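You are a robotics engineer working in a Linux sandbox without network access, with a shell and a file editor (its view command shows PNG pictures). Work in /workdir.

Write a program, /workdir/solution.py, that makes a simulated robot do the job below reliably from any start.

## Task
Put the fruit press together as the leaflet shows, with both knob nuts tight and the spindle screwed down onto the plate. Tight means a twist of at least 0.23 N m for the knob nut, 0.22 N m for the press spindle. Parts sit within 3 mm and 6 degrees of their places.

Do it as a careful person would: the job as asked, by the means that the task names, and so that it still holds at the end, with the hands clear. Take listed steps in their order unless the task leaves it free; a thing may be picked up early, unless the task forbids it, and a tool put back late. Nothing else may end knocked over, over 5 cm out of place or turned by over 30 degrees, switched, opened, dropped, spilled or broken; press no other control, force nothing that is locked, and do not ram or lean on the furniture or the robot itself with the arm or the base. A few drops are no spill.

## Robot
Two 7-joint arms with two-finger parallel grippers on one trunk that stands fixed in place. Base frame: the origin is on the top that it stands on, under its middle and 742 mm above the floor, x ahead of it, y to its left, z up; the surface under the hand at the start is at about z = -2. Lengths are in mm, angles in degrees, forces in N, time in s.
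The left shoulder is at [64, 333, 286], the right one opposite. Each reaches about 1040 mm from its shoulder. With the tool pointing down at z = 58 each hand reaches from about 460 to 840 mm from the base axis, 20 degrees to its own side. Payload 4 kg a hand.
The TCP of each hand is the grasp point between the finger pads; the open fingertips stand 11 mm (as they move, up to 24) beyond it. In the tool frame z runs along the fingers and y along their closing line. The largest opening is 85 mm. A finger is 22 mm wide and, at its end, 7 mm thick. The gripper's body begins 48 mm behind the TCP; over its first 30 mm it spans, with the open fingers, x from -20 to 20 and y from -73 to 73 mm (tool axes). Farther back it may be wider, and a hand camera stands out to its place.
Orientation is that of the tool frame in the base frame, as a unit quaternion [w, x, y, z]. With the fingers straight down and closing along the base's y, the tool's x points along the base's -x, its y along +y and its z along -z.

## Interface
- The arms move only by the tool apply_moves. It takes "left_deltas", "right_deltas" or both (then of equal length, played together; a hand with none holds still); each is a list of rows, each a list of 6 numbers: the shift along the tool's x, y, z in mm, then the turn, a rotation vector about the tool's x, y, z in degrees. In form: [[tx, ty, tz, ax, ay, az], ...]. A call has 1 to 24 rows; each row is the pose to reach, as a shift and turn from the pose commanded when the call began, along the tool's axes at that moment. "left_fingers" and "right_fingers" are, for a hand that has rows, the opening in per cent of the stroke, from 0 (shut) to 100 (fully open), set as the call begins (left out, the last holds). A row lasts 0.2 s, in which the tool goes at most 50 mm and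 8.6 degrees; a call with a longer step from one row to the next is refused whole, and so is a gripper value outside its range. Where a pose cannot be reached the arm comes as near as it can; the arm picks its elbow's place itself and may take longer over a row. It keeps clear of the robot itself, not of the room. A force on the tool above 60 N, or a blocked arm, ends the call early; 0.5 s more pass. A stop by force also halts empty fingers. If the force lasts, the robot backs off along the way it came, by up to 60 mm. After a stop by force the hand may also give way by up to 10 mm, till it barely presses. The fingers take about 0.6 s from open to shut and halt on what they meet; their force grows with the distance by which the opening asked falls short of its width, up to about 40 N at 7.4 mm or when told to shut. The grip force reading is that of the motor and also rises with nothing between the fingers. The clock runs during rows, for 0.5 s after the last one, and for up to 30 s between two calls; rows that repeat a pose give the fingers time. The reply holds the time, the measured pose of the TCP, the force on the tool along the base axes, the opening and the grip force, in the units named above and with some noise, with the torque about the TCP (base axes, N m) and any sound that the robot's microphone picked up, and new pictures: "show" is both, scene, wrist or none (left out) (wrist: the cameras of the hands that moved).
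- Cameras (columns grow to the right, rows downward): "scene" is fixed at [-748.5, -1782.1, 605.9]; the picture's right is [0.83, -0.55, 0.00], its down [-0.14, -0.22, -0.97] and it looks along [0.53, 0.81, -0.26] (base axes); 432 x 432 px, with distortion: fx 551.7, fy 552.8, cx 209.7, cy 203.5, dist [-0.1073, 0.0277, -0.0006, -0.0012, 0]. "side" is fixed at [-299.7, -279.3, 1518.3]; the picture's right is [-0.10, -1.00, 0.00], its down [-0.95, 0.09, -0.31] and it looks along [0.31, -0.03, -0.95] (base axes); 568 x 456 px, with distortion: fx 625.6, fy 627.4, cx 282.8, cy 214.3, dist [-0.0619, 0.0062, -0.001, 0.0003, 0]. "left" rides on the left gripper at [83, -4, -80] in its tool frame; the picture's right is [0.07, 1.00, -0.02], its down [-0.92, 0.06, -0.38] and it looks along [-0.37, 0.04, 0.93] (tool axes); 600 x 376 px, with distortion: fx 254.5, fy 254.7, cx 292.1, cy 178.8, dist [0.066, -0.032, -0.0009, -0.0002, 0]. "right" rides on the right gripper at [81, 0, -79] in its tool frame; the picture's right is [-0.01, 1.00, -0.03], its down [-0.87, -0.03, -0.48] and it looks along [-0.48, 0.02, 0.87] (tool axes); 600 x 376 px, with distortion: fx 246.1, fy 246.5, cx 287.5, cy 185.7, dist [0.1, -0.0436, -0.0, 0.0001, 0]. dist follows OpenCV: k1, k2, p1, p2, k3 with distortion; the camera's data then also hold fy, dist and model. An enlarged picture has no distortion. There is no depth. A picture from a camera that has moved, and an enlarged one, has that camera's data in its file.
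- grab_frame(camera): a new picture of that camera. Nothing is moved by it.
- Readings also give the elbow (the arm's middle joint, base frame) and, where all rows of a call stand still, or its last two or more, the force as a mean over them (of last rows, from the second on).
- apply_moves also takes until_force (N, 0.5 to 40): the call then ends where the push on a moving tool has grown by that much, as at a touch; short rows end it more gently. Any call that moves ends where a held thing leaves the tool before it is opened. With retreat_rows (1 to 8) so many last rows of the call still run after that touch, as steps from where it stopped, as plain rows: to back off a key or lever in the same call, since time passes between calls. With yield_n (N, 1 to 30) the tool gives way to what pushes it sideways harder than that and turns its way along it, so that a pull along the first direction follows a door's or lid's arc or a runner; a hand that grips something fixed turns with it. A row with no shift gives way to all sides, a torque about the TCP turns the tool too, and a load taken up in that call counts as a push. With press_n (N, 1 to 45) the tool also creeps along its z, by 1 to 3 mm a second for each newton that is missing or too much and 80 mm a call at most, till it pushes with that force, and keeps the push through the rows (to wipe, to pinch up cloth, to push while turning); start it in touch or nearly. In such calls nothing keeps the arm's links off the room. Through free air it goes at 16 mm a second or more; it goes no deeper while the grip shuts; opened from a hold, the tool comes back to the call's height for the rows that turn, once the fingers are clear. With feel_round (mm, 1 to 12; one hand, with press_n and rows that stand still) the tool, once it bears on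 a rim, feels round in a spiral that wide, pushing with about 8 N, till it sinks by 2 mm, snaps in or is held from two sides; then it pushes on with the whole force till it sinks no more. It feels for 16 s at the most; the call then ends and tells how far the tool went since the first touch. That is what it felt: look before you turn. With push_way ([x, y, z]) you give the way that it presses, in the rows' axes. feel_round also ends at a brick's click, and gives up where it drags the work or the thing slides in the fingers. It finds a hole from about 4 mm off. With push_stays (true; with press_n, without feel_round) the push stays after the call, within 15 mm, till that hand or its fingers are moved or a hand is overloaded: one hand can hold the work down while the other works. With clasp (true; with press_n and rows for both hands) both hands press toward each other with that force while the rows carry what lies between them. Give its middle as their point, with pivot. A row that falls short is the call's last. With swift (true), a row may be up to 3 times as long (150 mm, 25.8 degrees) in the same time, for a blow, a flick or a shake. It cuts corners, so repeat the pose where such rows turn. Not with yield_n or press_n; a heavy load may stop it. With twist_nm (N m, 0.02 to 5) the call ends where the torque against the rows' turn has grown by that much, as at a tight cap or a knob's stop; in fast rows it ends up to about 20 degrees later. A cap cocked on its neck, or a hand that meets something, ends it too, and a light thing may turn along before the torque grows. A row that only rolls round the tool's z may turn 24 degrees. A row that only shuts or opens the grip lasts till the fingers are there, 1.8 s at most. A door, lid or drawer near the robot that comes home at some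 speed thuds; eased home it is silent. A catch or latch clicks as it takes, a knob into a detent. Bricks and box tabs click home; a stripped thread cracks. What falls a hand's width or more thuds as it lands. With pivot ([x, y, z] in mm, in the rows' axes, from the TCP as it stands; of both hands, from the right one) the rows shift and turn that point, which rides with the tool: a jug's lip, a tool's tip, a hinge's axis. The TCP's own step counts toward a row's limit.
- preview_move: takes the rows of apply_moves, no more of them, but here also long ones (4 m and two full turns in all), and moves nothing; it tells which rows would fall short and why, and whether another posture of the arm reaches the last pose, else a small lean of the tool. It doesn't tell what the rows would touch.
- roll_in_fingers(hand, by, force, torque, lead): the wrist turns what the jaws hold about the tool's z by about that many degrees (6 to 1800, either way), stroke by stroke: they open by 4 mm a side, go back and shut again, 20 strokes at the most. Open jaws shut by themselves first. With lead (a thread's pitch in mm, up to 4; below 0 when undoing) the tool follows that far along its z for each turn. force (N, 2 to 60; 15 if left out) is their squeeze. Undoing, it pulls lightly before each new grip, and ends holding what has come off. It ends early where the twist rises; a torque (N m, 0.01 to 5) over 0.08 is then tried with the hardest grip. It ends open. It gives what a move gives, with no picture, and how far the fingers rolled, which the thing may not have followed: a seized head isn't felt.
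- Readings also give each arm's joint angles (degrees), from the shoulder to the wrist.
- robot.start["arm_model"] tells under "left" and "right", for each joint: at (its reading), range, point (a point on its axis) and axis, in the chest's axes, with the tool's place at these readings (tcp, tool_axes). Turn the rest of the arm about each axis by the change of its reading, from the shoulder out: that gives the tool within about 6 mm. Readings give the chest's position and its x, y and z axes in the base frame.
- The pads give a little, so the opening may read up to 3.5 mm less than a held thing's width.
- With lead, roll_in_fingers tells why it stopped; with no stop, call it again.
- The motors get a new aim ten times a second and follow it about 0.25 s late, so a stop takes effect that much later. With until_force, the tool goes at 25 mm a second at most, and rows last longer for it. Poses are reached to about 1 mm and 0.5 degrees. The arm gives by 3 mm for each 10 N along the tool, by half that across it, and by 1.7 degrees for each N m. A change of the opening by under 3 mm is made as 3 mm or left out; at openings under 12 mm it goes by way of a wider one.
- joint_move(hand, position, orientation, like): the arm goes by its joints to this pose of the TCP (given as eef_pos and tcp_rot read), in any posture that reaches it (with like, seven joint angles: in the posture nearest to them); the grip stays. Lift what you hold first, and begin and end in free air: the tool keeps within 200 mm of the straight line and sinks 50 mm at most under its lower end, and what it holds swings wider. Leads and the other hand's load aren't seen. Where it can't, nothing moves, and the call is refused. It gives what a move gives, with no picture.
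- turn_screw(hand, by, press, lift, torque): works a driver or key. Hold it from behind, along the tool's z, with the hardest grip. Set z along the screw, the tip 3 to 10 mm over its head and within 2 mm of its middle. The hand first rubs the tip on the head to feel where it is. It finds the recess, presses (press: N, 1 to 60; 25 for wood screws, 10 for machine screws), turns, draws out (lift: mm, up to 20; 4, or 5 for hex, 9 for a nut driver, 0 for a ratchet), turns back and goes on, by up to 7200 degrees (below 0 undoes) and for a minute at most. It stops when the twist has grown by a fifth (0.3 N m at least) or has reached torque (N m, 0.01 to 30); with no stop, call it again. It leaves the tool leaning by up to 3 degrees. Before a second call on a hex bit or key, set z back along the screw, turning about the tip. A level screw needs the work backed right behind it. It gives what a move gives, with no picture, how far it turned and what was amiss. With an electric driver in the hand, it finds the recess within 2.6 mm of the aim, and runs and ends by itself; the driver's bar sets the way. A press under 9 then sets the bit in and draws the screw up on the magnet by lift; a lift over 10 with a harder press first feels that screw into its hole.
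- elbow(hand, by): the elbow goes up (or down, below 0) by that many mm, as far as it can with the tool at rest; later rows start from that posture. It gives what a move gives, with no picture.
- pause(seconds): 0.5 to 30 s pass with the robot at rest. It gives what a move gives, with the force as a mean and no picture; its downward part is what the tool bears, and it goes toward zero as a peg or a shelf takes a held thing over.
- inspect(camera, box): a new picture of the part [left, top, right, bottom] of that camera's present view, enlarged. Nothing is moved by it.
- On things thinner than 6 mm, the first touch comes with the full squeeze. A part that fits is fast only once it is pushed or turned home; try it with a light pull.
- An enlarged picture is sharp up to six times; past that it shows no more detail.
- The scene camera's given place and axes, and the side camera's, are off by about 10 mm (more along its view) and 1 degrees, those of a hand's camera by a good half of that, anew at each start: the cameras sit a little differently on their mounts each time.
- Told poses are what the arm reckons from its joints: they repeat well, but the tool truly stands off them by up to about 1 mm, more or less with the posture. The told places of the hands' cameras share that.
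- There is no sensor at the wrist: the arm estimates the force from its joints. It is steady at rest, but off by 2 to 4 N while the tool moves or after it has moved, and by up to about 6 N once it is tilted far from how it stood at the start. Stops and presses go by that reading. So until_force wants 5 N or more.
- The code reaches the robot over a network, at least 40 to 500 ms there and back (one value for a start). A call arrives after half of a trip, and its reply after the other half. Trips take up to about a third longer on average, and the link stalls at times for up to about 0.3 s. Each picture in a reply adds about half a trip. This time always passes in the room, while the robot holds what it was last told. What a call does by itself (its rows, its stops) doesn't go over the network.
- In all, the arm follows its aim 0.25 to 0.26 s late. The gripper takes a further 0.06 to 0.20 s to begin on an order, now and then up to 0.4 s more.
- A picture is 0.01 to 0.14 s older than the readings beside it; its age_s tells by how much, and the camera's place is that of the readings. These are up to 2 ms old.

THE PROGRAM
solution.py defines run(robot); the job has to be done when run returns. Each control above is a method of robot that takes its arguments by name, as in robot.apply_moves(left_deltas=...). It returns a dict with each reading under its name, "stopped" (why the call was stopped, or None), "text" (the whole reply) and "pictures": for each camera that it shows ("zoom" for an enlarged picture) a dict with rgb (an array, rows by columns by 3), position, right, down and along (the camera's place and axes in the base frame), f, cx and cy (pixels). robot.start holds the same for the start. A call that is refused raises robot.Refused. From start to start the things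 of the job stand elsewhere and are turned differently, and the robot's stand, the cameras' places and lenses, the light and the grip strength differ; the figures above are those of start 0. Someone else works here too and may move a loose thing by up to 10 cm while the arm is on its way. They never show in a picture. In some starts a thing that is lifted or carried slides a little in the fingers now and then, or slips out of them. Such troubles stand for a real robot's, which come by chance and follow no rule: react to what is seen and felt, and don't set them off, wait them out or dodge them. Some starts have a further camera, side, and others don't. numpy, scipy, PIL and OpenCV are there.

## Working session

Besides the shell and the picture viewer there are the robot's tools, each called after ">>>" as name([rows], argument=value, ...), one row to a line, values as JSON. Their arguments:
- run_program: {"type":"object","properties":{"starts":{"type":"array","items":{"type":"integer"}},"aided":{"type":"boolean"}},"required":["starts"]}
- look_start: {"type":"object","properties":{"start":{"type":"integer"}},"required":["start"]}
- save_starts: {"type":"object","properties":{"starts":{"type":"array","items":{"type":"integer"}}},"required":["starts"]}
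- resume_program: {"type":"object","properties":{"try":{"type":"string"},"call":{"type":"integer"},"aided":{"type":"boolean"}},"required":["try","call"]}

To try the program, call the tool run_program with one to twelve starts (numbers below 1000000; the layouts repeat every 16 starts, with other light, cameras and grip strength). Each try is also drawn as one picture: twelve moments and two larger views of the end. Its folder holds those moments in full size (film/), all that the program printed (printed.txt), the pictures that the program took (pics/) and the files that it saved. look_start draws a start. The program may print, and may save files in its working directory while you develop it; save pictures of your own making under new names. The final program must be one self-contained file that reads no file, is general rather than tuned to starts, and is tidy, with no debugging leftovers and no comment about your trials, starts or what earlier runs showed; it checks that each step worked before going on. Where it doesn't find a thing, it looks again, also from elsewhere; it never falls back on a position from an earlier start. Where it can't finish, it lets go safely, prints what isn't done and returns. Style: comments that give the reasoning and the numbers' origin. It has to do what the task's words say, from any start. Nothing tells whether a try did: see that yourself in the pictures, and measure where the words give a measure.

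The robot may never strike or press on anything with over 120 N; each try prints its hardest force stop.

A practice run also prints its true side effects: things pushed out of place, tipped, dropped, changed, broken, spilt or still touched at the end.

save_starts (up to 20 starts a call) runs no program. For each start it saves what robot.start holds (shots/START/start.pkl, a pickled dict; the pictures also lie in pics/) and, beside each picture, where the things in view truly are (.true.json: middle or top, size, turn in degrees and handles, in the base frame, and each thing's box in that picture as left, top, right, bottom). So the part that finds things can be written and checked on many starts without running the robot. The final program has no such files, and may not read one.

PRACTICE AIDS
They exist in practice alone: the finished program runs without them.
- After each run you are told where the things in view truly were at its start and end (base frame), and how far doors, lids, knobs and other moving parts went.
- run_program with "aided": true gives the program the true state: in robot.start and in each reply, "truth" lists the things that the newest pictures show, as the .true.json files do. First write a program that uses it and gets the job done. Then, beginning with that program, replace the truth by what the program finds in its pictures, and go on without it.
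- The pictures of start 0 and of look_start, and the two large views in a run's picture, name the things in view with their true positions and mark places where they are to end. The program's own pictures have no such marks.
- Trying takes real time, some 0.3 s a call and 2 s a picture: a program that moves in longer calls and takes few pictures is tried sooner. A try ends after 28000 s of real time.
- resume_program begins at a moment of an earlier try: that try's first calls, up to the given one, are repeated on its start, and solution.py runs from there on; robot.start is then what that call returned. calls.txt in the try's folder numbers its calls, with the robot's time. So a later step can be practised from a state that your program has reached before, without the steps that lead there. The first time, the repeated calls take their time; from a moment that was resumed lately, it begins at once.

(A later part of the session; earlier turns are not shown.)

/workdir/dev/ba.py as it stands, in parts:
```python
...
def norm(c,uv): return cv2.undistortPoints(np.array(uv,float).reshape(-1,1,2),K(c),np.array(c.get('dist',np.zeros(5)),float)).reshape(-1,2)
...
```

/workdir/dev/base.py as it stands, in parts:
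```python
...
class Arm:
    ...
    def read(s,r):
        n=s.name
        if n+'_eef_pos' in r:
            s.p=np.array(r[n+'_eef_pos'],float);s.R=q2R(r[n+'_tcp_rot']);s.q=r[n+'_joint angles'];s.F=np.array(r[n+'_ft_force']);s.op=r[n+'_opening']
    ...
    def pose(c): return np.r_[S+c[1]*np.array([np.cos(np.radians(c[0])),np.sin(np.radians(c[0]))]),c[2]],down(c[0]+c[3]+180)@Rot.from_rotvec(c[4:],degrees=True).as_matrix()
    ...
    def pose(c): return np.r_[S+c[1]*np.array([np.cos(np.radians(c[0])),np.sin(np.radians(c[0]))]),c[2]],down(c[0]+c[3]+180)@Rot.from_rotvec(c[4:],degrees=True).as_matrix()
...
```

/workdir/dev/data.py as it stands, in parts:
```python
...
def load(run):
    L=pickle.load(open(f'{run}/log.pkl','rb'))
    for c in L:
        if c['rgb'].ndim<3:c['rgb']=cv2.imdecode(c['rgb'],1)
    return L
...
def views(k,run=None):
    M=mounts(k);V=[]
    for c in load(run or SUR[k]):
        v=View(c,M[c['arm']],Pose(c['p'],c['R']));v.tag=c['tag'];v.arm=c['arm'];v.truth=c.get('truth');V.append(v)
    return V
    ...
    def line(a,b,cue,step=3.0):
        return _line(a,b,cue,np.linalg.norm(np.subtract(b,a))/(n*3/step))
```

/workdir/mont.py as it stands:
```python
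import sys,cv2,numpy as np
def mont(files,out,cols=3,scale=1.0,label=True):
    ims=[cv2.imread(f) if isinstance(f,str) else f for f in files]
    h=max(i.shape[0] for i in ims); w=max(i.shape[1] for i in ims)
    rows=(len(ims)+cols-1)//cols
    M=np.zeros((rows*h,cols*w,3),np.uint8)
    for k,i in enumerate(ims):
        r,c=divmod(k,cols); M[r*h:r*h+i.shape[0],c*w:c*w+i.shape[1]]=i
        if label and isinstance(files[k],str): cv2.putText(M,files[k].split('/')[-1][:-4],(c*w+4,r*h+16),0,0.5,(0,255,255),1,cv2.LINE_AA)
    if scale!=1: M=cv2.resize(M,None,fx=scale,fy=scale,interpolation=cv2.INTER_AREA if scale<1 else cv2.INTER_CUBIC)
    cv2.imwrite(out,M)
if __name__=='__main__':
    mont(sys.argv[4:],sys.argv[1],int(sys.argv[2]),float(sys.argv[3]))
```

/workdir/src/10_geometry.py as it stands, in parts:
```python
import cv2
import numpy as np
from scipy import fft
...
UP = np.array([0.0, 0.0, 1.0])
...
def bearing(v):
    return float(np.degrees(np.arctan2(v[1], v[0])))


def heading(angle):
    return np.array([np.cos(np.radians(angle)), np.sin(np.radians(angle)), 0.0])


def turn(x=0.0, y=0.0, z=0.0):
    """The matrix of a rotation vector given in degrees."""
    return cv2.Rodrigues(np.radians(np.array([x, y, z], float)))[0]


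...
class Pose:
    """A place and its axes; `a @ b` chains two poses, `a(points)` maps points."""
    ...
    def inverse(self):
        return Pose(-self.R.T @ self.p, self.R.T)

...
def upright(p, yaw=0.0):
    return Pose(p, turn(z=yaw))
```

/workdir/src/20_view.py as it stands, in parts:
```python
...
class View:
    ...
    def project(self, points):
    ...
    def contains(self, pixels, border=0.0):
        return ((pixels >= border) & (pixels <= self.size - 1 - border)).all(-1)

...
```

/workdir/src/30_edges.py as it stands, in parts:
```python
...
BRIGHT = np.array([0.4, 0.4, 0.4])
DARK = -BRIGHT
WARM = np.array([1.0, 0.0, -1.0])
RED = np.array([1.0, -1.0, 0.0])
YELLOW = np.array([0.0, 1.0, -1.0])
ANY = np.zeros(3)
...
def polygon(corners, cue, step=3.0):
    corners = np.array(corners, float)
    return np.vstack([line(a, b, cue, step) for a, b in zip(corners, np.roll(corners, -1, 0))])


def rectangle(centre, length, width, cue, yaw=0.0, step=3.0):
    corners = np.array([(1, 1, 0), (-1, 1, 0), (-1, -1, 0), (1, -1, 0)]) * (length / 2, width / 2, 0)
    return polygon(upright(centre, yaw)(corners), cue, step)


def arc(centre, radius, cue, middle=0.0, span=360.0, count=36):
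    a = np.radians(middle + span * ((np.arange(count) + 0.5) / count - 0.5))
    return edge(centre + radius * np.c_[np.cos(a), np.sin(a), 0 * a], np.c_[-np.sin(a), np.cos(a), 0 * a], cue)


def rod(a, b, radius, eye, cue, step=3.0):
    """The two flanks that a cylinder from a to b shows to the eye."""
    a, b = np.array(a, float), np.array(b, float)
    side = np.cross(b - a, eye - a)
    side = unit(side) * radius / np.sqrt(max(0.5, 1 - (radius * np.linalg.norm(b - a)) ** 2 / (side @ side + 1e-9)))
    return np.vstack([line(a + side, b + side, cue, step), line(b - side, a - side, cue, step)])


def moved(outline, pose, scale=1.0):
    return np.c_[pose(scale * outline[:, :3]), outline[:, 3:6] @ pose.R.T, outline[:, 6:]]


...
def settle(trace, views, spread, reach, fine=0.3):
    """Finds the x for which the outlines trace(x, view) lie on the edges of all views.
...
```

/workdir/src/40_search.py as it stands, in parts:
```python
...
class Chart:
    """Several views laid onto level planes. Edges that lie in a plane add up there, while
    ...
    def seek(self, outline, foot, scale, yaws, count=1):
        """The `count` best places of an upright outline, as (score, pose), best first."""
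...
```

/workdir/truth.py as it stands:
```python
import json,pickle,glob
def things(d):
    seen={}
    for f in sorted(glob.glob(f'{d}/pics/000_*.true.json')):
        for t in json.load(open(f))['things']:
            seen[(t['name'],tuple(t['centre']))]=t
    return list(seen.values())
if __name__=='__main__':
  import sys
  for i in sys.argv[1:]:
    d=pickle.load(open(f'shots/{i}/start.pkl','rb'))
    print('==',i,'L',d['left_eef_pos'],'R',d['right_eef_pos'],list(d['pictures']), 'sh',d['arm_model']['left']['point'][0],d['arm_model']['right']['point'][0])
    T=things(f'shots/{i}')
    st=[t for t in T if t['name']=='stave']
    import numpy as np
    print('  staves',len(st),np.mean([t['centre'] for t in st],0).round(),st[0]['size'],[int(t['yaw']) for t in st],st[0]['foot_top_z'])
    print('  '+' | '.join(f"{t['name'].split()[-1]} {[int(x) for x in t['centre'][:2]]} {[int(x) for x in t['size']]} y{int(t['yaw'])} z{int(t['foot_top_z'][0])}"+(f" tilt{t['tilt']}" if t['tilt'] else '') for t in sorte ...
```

View /workdir/v/a.png

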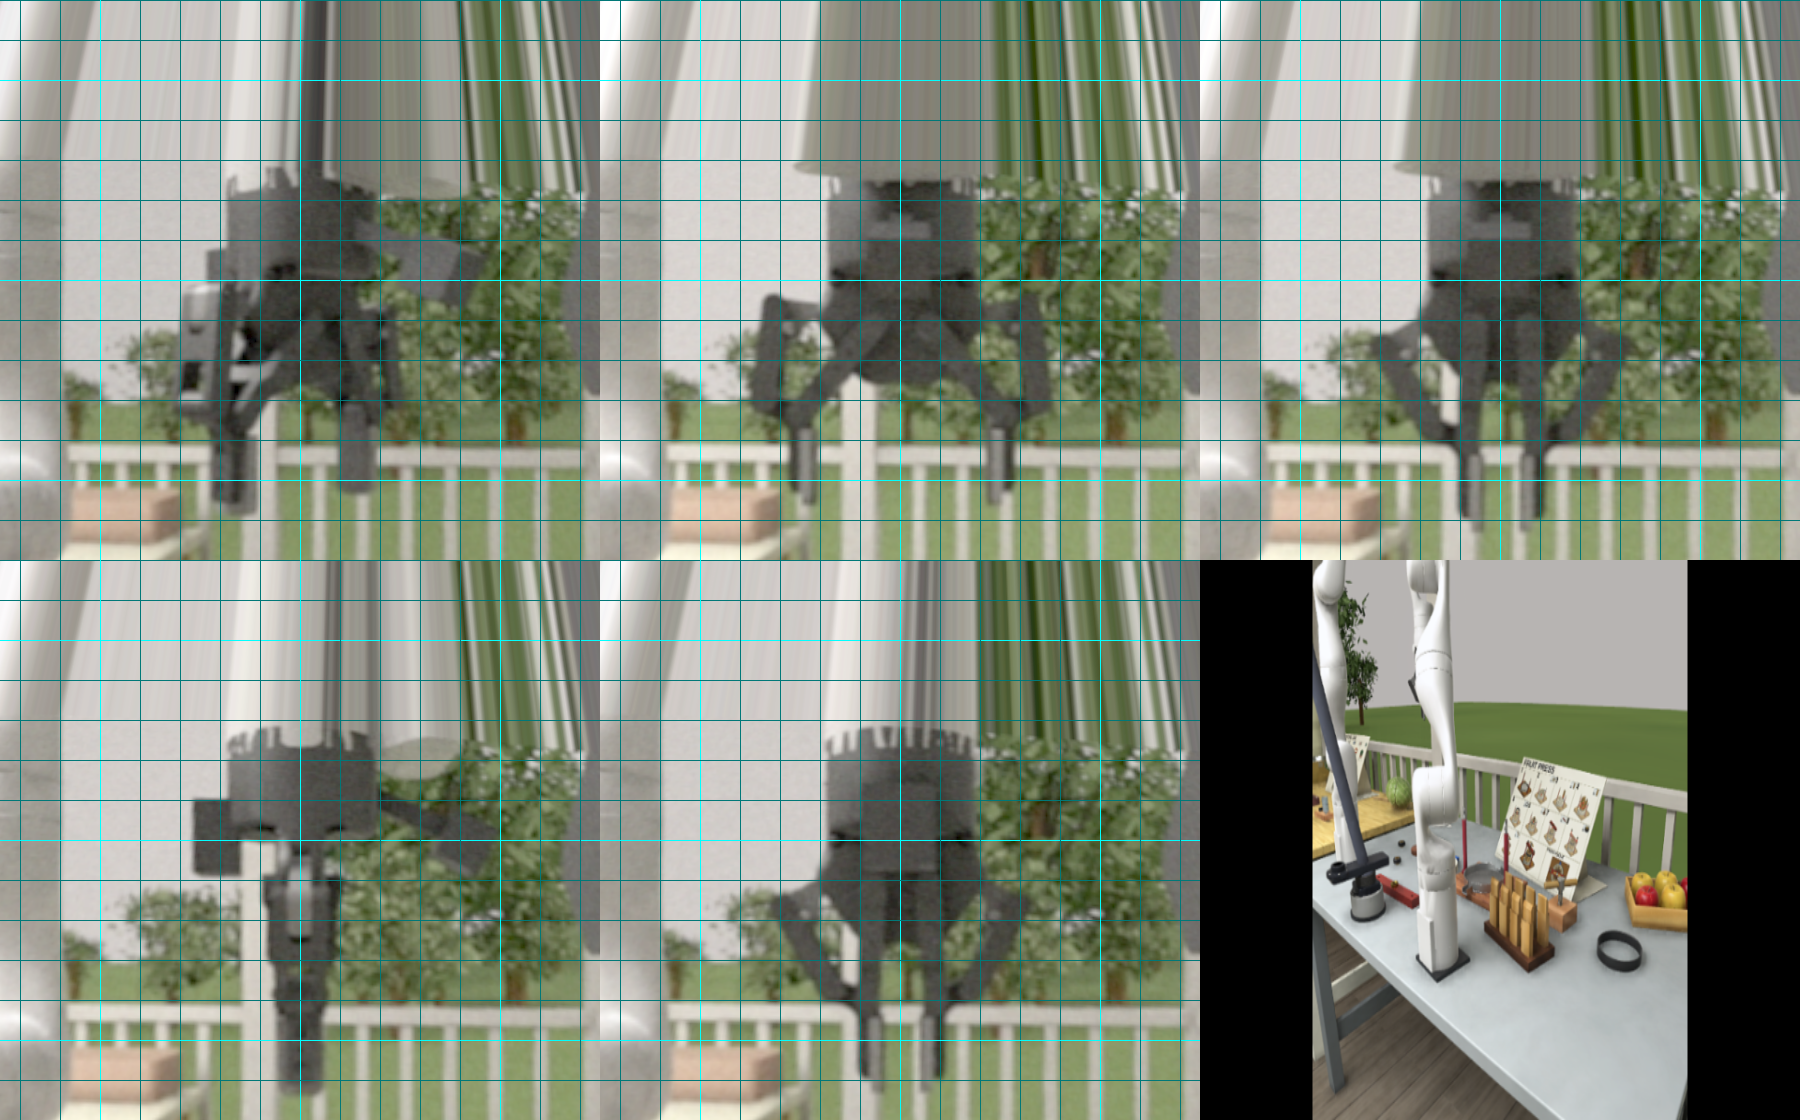

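```bash
cd /workdir && cat > src/50_hand.py <<'E'
# ------------------------------------------------------------------------------ the hand

STROKE = 85.0


def hand_axes(yaw, tilt=0.0):
    """Fingers down and the camera on the side `yaw`; a tilt above zero raises the camera.

    The tilt is about the closing line, so the pads stay parallel to upright faces."""
    return turn(z=yaw) @ np.diag([1.0, -1.0, -1.0]) @ turn(y=tilt)


def fingertip(opening):
    """How far the tips stand beyond the TCP: an arc through the stated 11 and 24 mm."""
    return np.sqrt(57.5 ** 2 - (opening / 2 - 5.7) ** 2) - 33.1


def beads(a, b, radius, xs=(0,)):
    """Overlapping spheres (x, y, z, radius) from a to b, repeated at each offset in xs."""
    count = 2 + int(np.linalg.norm(np.subtract(b, a)) / (1.3 * radius))
    return [(p[0] + x, p[1], p[2], radius) for p in np.linspace(a, b, count) for x in xs]


@lru_cache(maxsize=None)
def finger_spheres(opening):
    """The fingers in the tool's frame, as one hand's camera shows those of the other."""
    y, z = opening / 2, fingertip(opening)
    finger = np.array(beads((0, y + 3.7, z - 3.5), (0, y + 3.7, z - 35), 3.9, (-7.3, 0, 7.3))  # pad
                      + beads((0, y + 9, z - 11), (0, y + 9, z - 35), 5, (-3, 3))  # its backing
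                      + beads((0, y + 7.5, z - 44), (0, 13, -78), 6.5, (-13, 0, 13))  # inner link
                      + beads((0, y + 14, z - 46), (0, y + 25, z - 51), 6.5, (-7, 7))  # knuckle
                      + beads((0, y + 25, z - 51), (0, 56 + y / 7, -64 - y / 2), 8, (-3, 3)))  # outer link
    return np.vstack([finger, finger * (1, -1, 1, 1)])


PALM = np.array(beads((0, -22, -70), (0, 22, -70), 21) + beads((0, -22, -90), (0, 22, -90), 21)
                + beads((0, 0, -130), (0, 0, -310), 45)  # coupling and wrist
                + beads((80, -6, -98), (80, 6, -98), 19) + beads((52, -4, -112), (52, 4, -112), 13)  # camera
                + beads((-42, -6, -97), (-42, 6, -97), 14)  # the box opposite it
                + beads((55, -18, -178), (55, 18, -178), 28))  # the housing above it


E
cat > src/60_things.py <<'E'
# ------------------------------------------------------------------------------ the things
# All sizes were measured on the kit with the hand cameras. The whole kit is larger or smaller
# by one common factor, `scale`. A thing's frame lies in the middle of its foot.

Grip = namedtuple("Grip", "pose width opening cost")


def box(x, y, length, width, bottom, top):
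    return x, y, length / 2, width / 2, 0, bottom, top


def drum(x, y, radius, bottom, top):
    return x, y, 0, 0, radius, bottom, top


class Thing:
    """Something on the table. `blocks` enclose it; `pattern` is its outline from far above."""

    name, blocks, pattern = "", (), None
    symmetry = 1  # how many turns about its axis look alike; 0 for a round thing
    rise = 25  # by how much it must be lifted to come free of its place

    def __init__(self, pose, scale=1.0):
        self.pose, self.scale = pose, scale

    def outline(self, eye):
        """What an eye at this point of the thing's own frame sees of it."""
        return self.pattern

    def at(self, x=0.0, y=0.0, z=0.0, yaw=0.0):
        return self.pose @ upright(self.scale * np.array([x, y, z]), yaw)

    @property
    def height(self):
        return self.scale * max(block[6] for block in self.blocks)

    @property
    def radius(self):
        return self.scale * max(np.hypot(abs(x) + a, abs(y) + b) + r for x, y, a, b, r, _, _ in self.blocks)

    def distance(self, points, solid_below=True):
        """From points to its surface. To a hand that comes from above, all under it is solid."""
        blocks = np.array(self.blocks, float)
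        p = self.pose.inverse()(points)[..., None, :] / self.scale
        off = np.abs(p[..., :2] - blocks[:, :2]) - blocks[:, 2:4]
        side = np.linalg.norm(np.maximum(off, 0), axis=-1) + np.minimum(off.max(-1), 0) - blocks[:, 4]
        under = -np.inf if solid_below else blocks[:, 5] - p[..., 2]
        return self.scale * np.maximum(np.maximum(side, under), p[..., 2] - blocks[:, 6]).min(-1)

    def rims(self):
        """Points round the upper and lower edges of its blocks, in its own frame."""
        around = np.array([heading(a)[:2] for a in np.arange(0, 360, 22.5)])
        square = around / np.abs(around).max(1, keepdims=True)
        return self.scale * np.array([(*p, z) for x, y, a, b, r, bottom, top in self.blocks
                                      for p in (x, y) + square * (a, b) + around * r for z in (bottom, top)])

    def pinch(self, tip, yaw, tilt, width, spare, cost=0.0):
        """A grip on `width` with the middle of the fingertips at `tip`, from `spare` mm wider."""
        axes, width = hand_axes(yaw, tilt), width * self.scale
        return Grip(Pose(self.scale * np.array(tip) - fingertip(width) * axes[:, 2], axes),
                    width, width + spare, cost + abs(tilt) / 12)


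def slanted(depth, yaw, tilt):
    """The way from a point between the pads to the fingertips `depth` beyond it."""
    return depth * hand_axes(yaw, tilt)[:, 2]


class Press(Thing):
    """The base with its pan and posts; x points from the spout to the notch in the rim."""

    name = "press base"
    BOARD, FLOOR, RIM, SHOULDER, STUD = 22, 24, 46.4, 167, 202  # heights
    POSTS = (-103.4, 103.4)
    blocks = [box(7, 0, 193, 250, 0, BOARD), drum(0, 0, 80, 0, RIM), box(-95, 0, 34, 24, 0, 40),
              *[drum(0, y, r, 0, top) for y in POSTS for r, top in ((14, 30), (8, 167), (4, 202))]]
    plain = np.vstack([rectangle((7, 0, BOARD), 193, 249.7, WARM, step=6),
                       *[arc((7.4 + x, y, 22.5), 5.5, -WARM, count=8) for x in (-81, 81) for y in (-108.7, 108.7)]])
    pattern = np.vstack([plain, arc(RIM * UP, 79.8, -WARM, count=80), rectangle((-92, 0, 30), 25, 16, -WARM),
                         *[arc((0, y, z), r, RED, count=12) for y in POSTS for z, r in ((30, 14), (167, 8))]])

    def outline(self, eye):
        parts = [self.plain, arc(self.RIM * UP, 79.75, ANY, 90, 140), arc(self.RIM * UP, 79.75, ANY, -90, 140)]
        for y in self.POSTS:
            parts += [rod((0, y, 40), (0, y, 162), 7.9, eye, RED, 5), rod((0, y, 175), (0, y, 199), 3.9, eye, ANY)]
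        return np.vstack(parts)


class Ring(Thing):
    """The stave ring; x points to its blue tab."""

    name = "stave ring"
    TOP, SLOTS = 23, 52
    blocks = [drum(0, 0, 74, 0, TOP), box(85, 0, 22, 22, 15, TOP)]
    face = np.vstack([arc(TOP * UP, 74, BRIGHT, 180, 335, 60),
                      arc(TOP * UP, 41, DARK, 0, 140, 15), arc(TOP * UP, 41, DARK, 180, 140, 15),
                      line((8, -35, TOP), (8, 35, TOP), BRIGHT), line((-8, 35, TOP), (-8, -35, TOP), BRIGHT),
                      *[rectangle(52 * heading(a) + 23 * UP, 9.9, 25.3, DARK, a, 4) for a in range(0, 360, 45)]])
    pattern = np.vstack([face, rectangle((85, 0, TOP), 22, 22, -WARM, step=1.5)])

    def outline(self, eye):
        return self.face

    def grips(self):
        """By the bar across its middle. The bar runs from post to post, and so the hand must
        lean or stand off the middle for its camera to pass."""
        return [self.pinch(slanted(9, yaw, tilt) + (0, y, 16), yaw, tilt, 16, 10, abs(y) / 20)
                for yaw in (90, -90) for tilt in range(-20, 26, 5) for y in (0, -6, 6, -12, 12)]


def stave_section(thickness, z):
    """Flat on the inside, and outside an arc round the basket's middle."""
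    bow = [(thickness - 4.5 - 2.5 * (y / 17) ** 2, y, z) for y in (-17, -8.5, 0, 8.5, 17)]
    return np.array([(-4.5, -17, z), *bow, (-4.5, 17, z)])


class Stave(Thing):
    """A stave; x points to its curved outer side, and its frame lies under the tenon."""

    name, rise = "stave", 30
    TENON, SHOULDER, TOP = 18, 83, 118
    blocks = [box(0, 0, 9, 24, 0, TENON), box(3.3, 0, 15.6, 34, TENON, SHOULDER), box(1, 0, 11, 34, SHOULDER, TOP)]
    pattern = polygon(stave_section(6.5, TOP), WARM)

    def outline(self, eye):
        top, neck = stave_section(6.5, self.TOP), stave_section(11, 108)
        waist, shoulder = stave_section(11, self.SHOULDER), stave_section(15.6, self.SHOULDER)
        heel = stave_section(15.6, self.TENON)
        tenon = np.array([(-4.5, -12, 0), (4.5, -12, 0), (4.5, 12, 0), (-4.5, 12, 0)])
        return np.vstack([polygon(top, ANY, 1.5), *shell(neck, top, eye), *shell(waist, neck, eye),
                          *shell(heel, shoulder, eye), *shell(tenon, tenon + 6 * UP, eye),
                          *[line(a, b, ANY) for a, b in zip(shoulder[1:5], shoulder[2:6]) if eye[0] > 0]])

    def grips(self):
        """By the faces of its upper end, or, where no neighbour is in the way, by its edges."""
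        return [self.pinch(slanted(12, yaw, tilt) + (1, 0, 103), yaw, tilt, width, 10, cost)
                for yaw, width, cost in ((90, 11, 0), (-90, 11, 0), (0, 34, 0.5), (180, 34, 0.5))
                for tilt in range(-40, 41, 8)]


class Rack(Thing):
    name, symmetry = "stave rack", 2
    SEATS = [(27.7 * side, y, 4, 90 - 90 * side) for side in (-1, 1) for y in (-75, -25, 25, 75)]
    blocks = [box(0, 0, 100, 210, 0, 22)]
    pattern = np.vstack([rectangle(22 * UP, 100, 210, DARK, step=5),
                         *[moved(Stave.pattern, upright(seat[:3], seat[3])) for seat in SEATS]])


class Hoop(Thing):
    name, symmetry = "iron hoop", 0
    INNER, OUTER, TOP = 59.15, 62.15, 22
    blocks = [drum(0, 0, OUTER, 0, TOP)]
    # From afar and aslant, the thin wall looks like a band some 10 mm wide.
    pattern = np.vstack([arc(11 * UP, 66, DARK, count=60), arc(11 * UP, 55.5, BRIGHT, count=60)])

    def outline(self, eye):
        near, away = bearing(eye), np.hypot(eye[0], eye[1])
        outer, inner = (2 * np.degrees(np.arccos(min(0.99, r / max(away, 1)))) for r in (self.OUTER, self.INNER))
        return np.vstack([arc(z * UP, r, cue, middle, span, int(span / 5)) for z, r, cue, middle, span in (
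            (0, self.OUTER, DARK, near, outer), (self.TOP, self.OUTER, DARK, near + 180, 360 - outer),
            (self.TOP, self.INNER, BRIGHT, near, inner), (0, self.INNER, BRIGHT, near + 180, 360 - inner))])

    def grips(self):
        """By the upper 9 mm of its wall, so that the rest can pass over the staves' bevels."""
        return [self.pinch(60.65 * heading(a) + 13 * UP, a + side, tilt, 3, 16, abs(tilt) / 5)
                for a in range(0, 360, 20) for side in (90, -90) for tilt in (0, -12, 12)]


class Plate(Thing):
    name, symmetry = "pressing plate", 0
    TOP = 103
    blocks = [drum(0, 0, 44, 0, 14), drum(0, 0, 13, 14, TOP)]
    pattern = np.vstack([arc(14 * UP, 44, WARM, count=50), arc(TOP * UP, 13, YELLOW, count=30)])

    def outline(self, eye):
        return np.vstack([arc(13.5 * UP, 43.8, ANY, count=50), arc(102.5 * UP, 13, ANY),
                          rod(30 * UP, 98 * UP, 13, eye, ANY)])

    def grips(self):
        return [self.pinch(slanted(11, yaw, tilt) + 91 * UP, yaw, tilt, 26, 14)
                for yaw in range(0, 360, 20) for tilt in range(-30, 31, 10)]


class Beam(Thing):
    name, symmetry = "cross beam", 2
    TOP, BUSH = 24, 32
    blocks = [box(0, 0, 36, 244, 0, TOP), drum(0, 0, 14, TOP, BUSH)]
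    pattern = np.vstack([rectangle(TOP * UP, 36, 244, RED, step=5), arc(BUSH * UP, 14, YELLOW, count=20)])

    def outline(self, eye):
        return np.vstack([rectangle(self.TOP * UP, 35.6, 243.6, ANY, step=4), arc(self.BUSH * UP, 14.1, ANY),
                          arc(self.BUSH * UP, 9.6, ANY, count=24),
                          *[arc((0, y, self.TOP), 4.65, ANY, count=16) for y in Press.POSTS]])

    def grips(self):
        return [self.pinch(slanted(8, yaw, tilt) + (0, y, 14), yaw, tilt, 36, 14, abs(y) / 20)
                for yaw in (90, -90) for tilt in range(-30, 31, 10) for y in (0, -30, 30, -55, 55)]


class Nut(Thing):
    name, symmetry = "knob nut", 0
    TOP = 18
    blocks = [drum(0, 0, 17, 0, TOP)]
    pattern = np.vstack([arc(14 * UP, 16.5, DARK, count=30), arc(TOP * UP, 9, WARM, count=30)])

    def outline(self, eye):
        return np.vstack([arc(self.TOP * UP, 9.05, WARM), arc(self.TOP * UP, 4.26, ANY, count=18)])

    def grips(self):
        return [self.pinch(slanted(6, yaw, tilt) + (10 + abs(tilt) / 7) * UP, yaw, tilt, 33, 14)
                for yaw in range(0, 360, 20) for tilt in range(-40, 51, 10)]


class Spindle(Thing):
    """The press spindle; x runs along its handle."""

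    name, symmetry, rise = "press spindle", 2, 48
    HANDLE, TOP = 84, 96
    blocks = [drum(0, 0, 7, 0, 72), drum(0, 0, 12, 72, TOP), box(0, 0, 110, 16, 76, 92)]
    pattern = np.vstack([rectangle((34, 0, 86), 42, 16, YELLOW), rectangle((-34, 0, 86), 42, 16, YELLOW),
                         arc(TOP * UP, 12, -WARM, count=30)])

    def outline(self, eye):
        return np.vstack([arc(self.TOP * UP, 11.8, ANY), rod(5 * UP, 66 * UP, 7, eye, ANY),
                          *[rod((15 * g, 0, self.HANDLE), (52 * g, 0, self.HANDLE), 8, eye, ANY, 2) for g in (-1, 1)]])

    def grips(self):
        """By the hub, with the handle passing between the pads."""
        return [self.pinch(73 * UP, yaw, 0, 24, 14) for yaw in (0, 180)]


class Block(Thing):
    """The block in which the spindle stands, its tip 6 above the table."""

    name, symmetry = "spindle's block", 4
    blocks = [box(0, 0, 80, 80, 0, 42)]
    pattern = np.vstack([rectangle(42 * UP, 80, 80, WARM, step=5), arc(102 * UP, 12, -WARM, count=30)])


class Leaflet(Thing):
    """The leaflet's stand, a tent whose front rises from x = -100 to the ridge at x = 0."""

    name = "leaflet"
    blocks = [box(0, 0, 215 * (1 - z / 290), 460, 0, z + 32) for z in range(0, 280, 32)]
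    pattern = np.vstack([line((-100, 215, 0), (-100, -215, 0), BRIGHT, 6),
                         *[line((x + 12 * g, 218 * g, 2.76 * (x + 100)), (x - 12 * g, 218 * g, 2.76 * (x + 100)), BRIGHT, 2)
                           for x in (-88, -64, -40) for g in (-1, 1)]])


class Pole(Thing):
    """The robot's camera pole with its foot and bracket; it leans backward."""

    blocks = [drum(0, 0, 60, 0, 20), drum(0, 0, 48, 0, 80), box(-20, 0, 170, 60, 0, 135), box(-120, 0, 260, 50, 0, 1500)]


class Column(Thing):
    """An arm's foot, up to its shoulder."""

    blocks = [box(0, 0, 106, 106, 0, 10), drum(0, 0, 50, 0, 340)]


class ParkedArm(Thing):
    blocks = [drum(0, 0, 65, 0, 1500)]


E
python3 - <<'E'
s=open('/workdir/src/30_edges.py').read()
s=s.replace('''def moved(outline''','''def shell(lower, upper, eye):
    """The lower and upright edges of those faces between two polygons that face the eye."""
    after = np.roll(lower, -1, 0)
    faces = (np.cross(after - lower, upper - lower) * (eye - lower)).sum(1) > 0
    ends = faces | np.roll(faces, 1)
    return [line(a, b, ANY, 2) for a, b in zip(lower[faces], after[faces])] + [
        line(a, b, ANY) for a, b in zip(lower[ends], upper[ends])]


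def moved(outline''')
open('/workdir/src/30_edges.py','w').write(s)
s=open('/workdir/src/10_geometry.py').read()
s=s.replace('import cv2\n','from collections import namedtuple\nfrom functools import lru_cache\n\nimport cv2\n',1)
open('/workdir/src/10_geometry.py','w').write(s)
E
cat > dev/d4.py <<'E'
from data import *
from truth import things
for k in map(int,sys.argv[1:]):
    V=views(k);D=pickle.load(open(f'det{k}.pkl','rb'));s=D['s'];z=D['z'];t0=time.time()
    TH=[Ring(upright(D['ring'][0][:3],D['ring'][0][3]),s),Press(upright(D['press'][0][:3],D['press'][0][3]),s),Beam(upright(D['beam'][0][:3],D['beam'][0][3]+90),s)]
    TT=things(f'../shots/{k}');print('==',k,[(t['foot_top_z'][0],round(t['size'][0]/244,3)) for t in TT if 'beam' in t['name']],end=' ')
    for t in TH:
        W=sorted([v for v in V if v.contains(v.project(t.pose.p),20)],key=lambda v:np.linalg.norm(v.eye.p-t.pose.p))[:14]
        O={v:t.outline(t.pose.inverse()(v.eye.p)/s) for v in W}
        x,sup=settle(lambda x,v:moved(O[v],t.pose@Pose(x[:3],turn(z=x[3])),s+x[4]),W,[3,3,3,3,.02],8,0.6)
        print(t.name[:5],round(z+x[2],1),round(s+x[4],3),round(np.nanmean(np.concatenate(sup)),2),end=' | ')
        if t is TH[1]:z1,s1=z+x[2],s+x[4]
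    print(round(time.time()-t0));C=Chart(V,(-160,-950),(860,950))
    for K,n,yaws,sc in((Hoop,'hoop',[0],[s1]),(Block,'spindle',range(0,90,6),[s1]),(Leaflet,'leaflet',TH[1].pose.yaw+np.arange(-24,25,2),[.94,.98,1.02,1.06])):
        F,q=max(((C.seek(K.pattern,z1,q,yaws,3),q) for q in sc),key=lambda a:a[0][0][0]);tr=np.array([t['centre'][:2] for t in TT if t['name'].endswith(n)])
        print('  ',n,round(q,2),' '.join(f"{a:.2f}({np.linalg.norm(tr-b.p[:2],axis=1).min():.0f})" if len(tr) else f"{a:.2f}({b.p[0]:.0f},{b.p[1]:.0f},{b.yaw:.0f})" for a,b in F),end=' | ')
    print()
E
cd dev && (OMP_NUM_THREADS=1 python3 d4.py 0 1 2 3 4 5 6 > /tmp/a.txt 2>&1 & OMP_NUM_THREADS=1 python3 d4.py 7 8 9 11 12 13 14 > /tmp/b.txt 2>&1; wait); cat /tmp/a.txt /tmp/b.txt
```

```text
== 0 [(-2.0, 0.926)] stave -1.9 0.926 0.76 | press -3.8 0.928 0.75 | cross -2.0 0.926 0.85 | 0
   hoop 0.93 0.60(2) 0.37(453) 0.20(453) |    spindle 0.93 0.50(1) 0.26(249) 0.25(366) |    leaflet 0.98 0.37(7) 0.33(540) 0.31(699) | 
== 1 [(-2.0, 0.996)] stave -3.7 0.997 0.92 | press -4.2 0.997 0.79 | cross -3.2 0.997 0.74 | 0
   hoop 1.0 0.57(0) 0.22(264) 0.19(315) |    spindle 1.0 0.47(1) 0.37(262) 0.29(400) |    leaflet 0.98 0.34(152,672,-10) 0.32(160,714,-10) 0.32(136,590,-10) | 
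== 2 [(-1.0, 0.955)] stave -1.9 0.957 0.86 | press -2.1 0.958 0.72 | cross -1.4 0.957 0.68 | 0
   hoop 0.96 0.51(2) 0.19(311) 0.17(592) |    spindle 0.96 0.47(1) 0.34(245) 0.33(203) |    leaflet 0.94 0.40(716,262,-7) 0.34(134,694,-9) 0.34(128,656,-9) | 
== 3 [(-3.0, 0.98)] stave -2.8 0.976 0.82 | press -4.3 0.977 0.74 | cross -2.6 0.977 0.68 | 0
   hoop 0.98 0.59(1) 0.22(229) 0.21(266) |    spindle 0.98 0.41(2) 0.33(214) 0.32(382) |    leaflet 0.98 0.31(628,348,3) 0.28(10,-32,-3) 0.27(0,-246,-3) | 
== 4 [(-1.0, 0.955)] stave -1.0 0.955 0.65 | press -2.5 0.955 0.76 | cross -1.9 0.957 0.78 | 0
   hoop 0.96 0.60(1) 0.22(421) 0.20(344) |    spindle 0.96 0.54(1) 0.22(216) 0.21(253) |    leaflet 0.98 0.36(686) 0.36(666) 0.34(648) | 
== 5 [(-8.0, 0.959)] stave -7.5 0.963 0.65 | press -10.5 0.964 0.79 | cross -9.4 0.961 0.76 | 0
   hoop 0.96 0.55(1) 0.41(478) 0.28(347) |    spindle 0.96 0.56(2) 0.27(863) 0.17(473) |    leaflet 0.98 0.37(7) 0.35(785) 0.33(44) | 
== 6 [(-10.0, 0.947)] stave -10.3 0.949 0.7 | press -11.5 0.95 0.64 | cross -11.1 0.947 0.61 | 0
   hoop 0.95 0.52(1) 0.28(260) 0.21(493) |    spindle 0.95 0.44(1) 0.30(1045) 0.29(1076) |    leaflet 0.94 0.39(640,308,5) 0.31(646,232,5) 0.31(648,198,5) | 
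== 7 [(-2.0, 0.947)] stave -3.3 0.949 0.78 | press -3.8 0.948 0.69 | cross -5.0 0.954 0.64 | 0
   hoop 0.95 0.52(3) 0.25(930) 0.20(647) |    spindle 0.95 0.53(4) 0.23(237) 0.19(370) |    leaflet 0.98 0.40(3) 0.33(74) 0.32(44) | 
== 8 [(-8.0, 0.922)] stave -8.1 0.921 0.81 | press -9.8 0.928 0.65 | cross -8.3 0.924 0.68 | 0
   hoop 0.93 0.60(4) 0.23(1113) 0.20(1038) |    spindle 0.93 0.56(1) 0.36(241) 0.23(392) |    leaflet 0.98 0.53(5) 0.33(680) 0.33(78) | 
== 9 [(-9.0, 0.975)] stave -9.8 0.978 0.92 | press -10.6 0.976 0.79 | cross -9.2 0.976 0.84 | 0
   hoop 0.98 0.54(4) 0.23(1130) 0.19(752) |    spindle 0.98 0.52(1) 0.32(810) 0.20(839) |    leaflet 0.94 0.35(3) 0.32(742) 0.28(774) | 
== 11 [(-6.0, 0.926)] stave -7.1 0.933 0.9 | press -8.0 0.932 0.72 | cross -5.7 0.927 0.8 | 0
   hoop 0.93 0.57(1) 0.22(375) 0.22(467) |    spindle 0.93 0.60(1) 0.28(273) 0.22(314) |    leaflet 0.98 0.47(4) 0.35(47) 0.33(30) | 
== 12 [(-2.0, 0.959)] stave -5.0 0.962 0.82 | press -5.4 0.964 0.67 | cross -3.4 0.961 0.7 | 0
   hoop 0.96 0.54(1) 0.24(1165) 0.22(1100) |    spindle 0.96 0.40(3) 0.19(284) 0.17(658) |    leaflet 1.02 0.42(6) 0.38(762) 0.37(800) | 
== 13 [(-3.0, 0.943)] stave -3.1 0.947 0.75 | press -4.4 0.946 0.67 | cross -3.1 0.945 0.72 | 0
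   hoop 0.95 0.56(1) 0.21(153) 0.18(226) |    spindle 0.95 0.58(1) 0.31(569) 0.29(530) |    leaflet 0.94 0.38(624,12,-41) 0.37(252,502,-41) 0.36(306,566,-41) | 
== 14 [(-6.0, 0.926)] stave -6.1 0.926 0.98 | press -7.5 0.928 0.79 | cross -5.4 0.926 0.8 | 0
   hoop 0.93 0.53(1) 0.24(852) 0.23(1106) |    spindle 0.93 0.53(1) 0.25(245) 0.19(198) |    leaflet 0.98 0.33(9) 0.32(681) 0.30(55) | 
```

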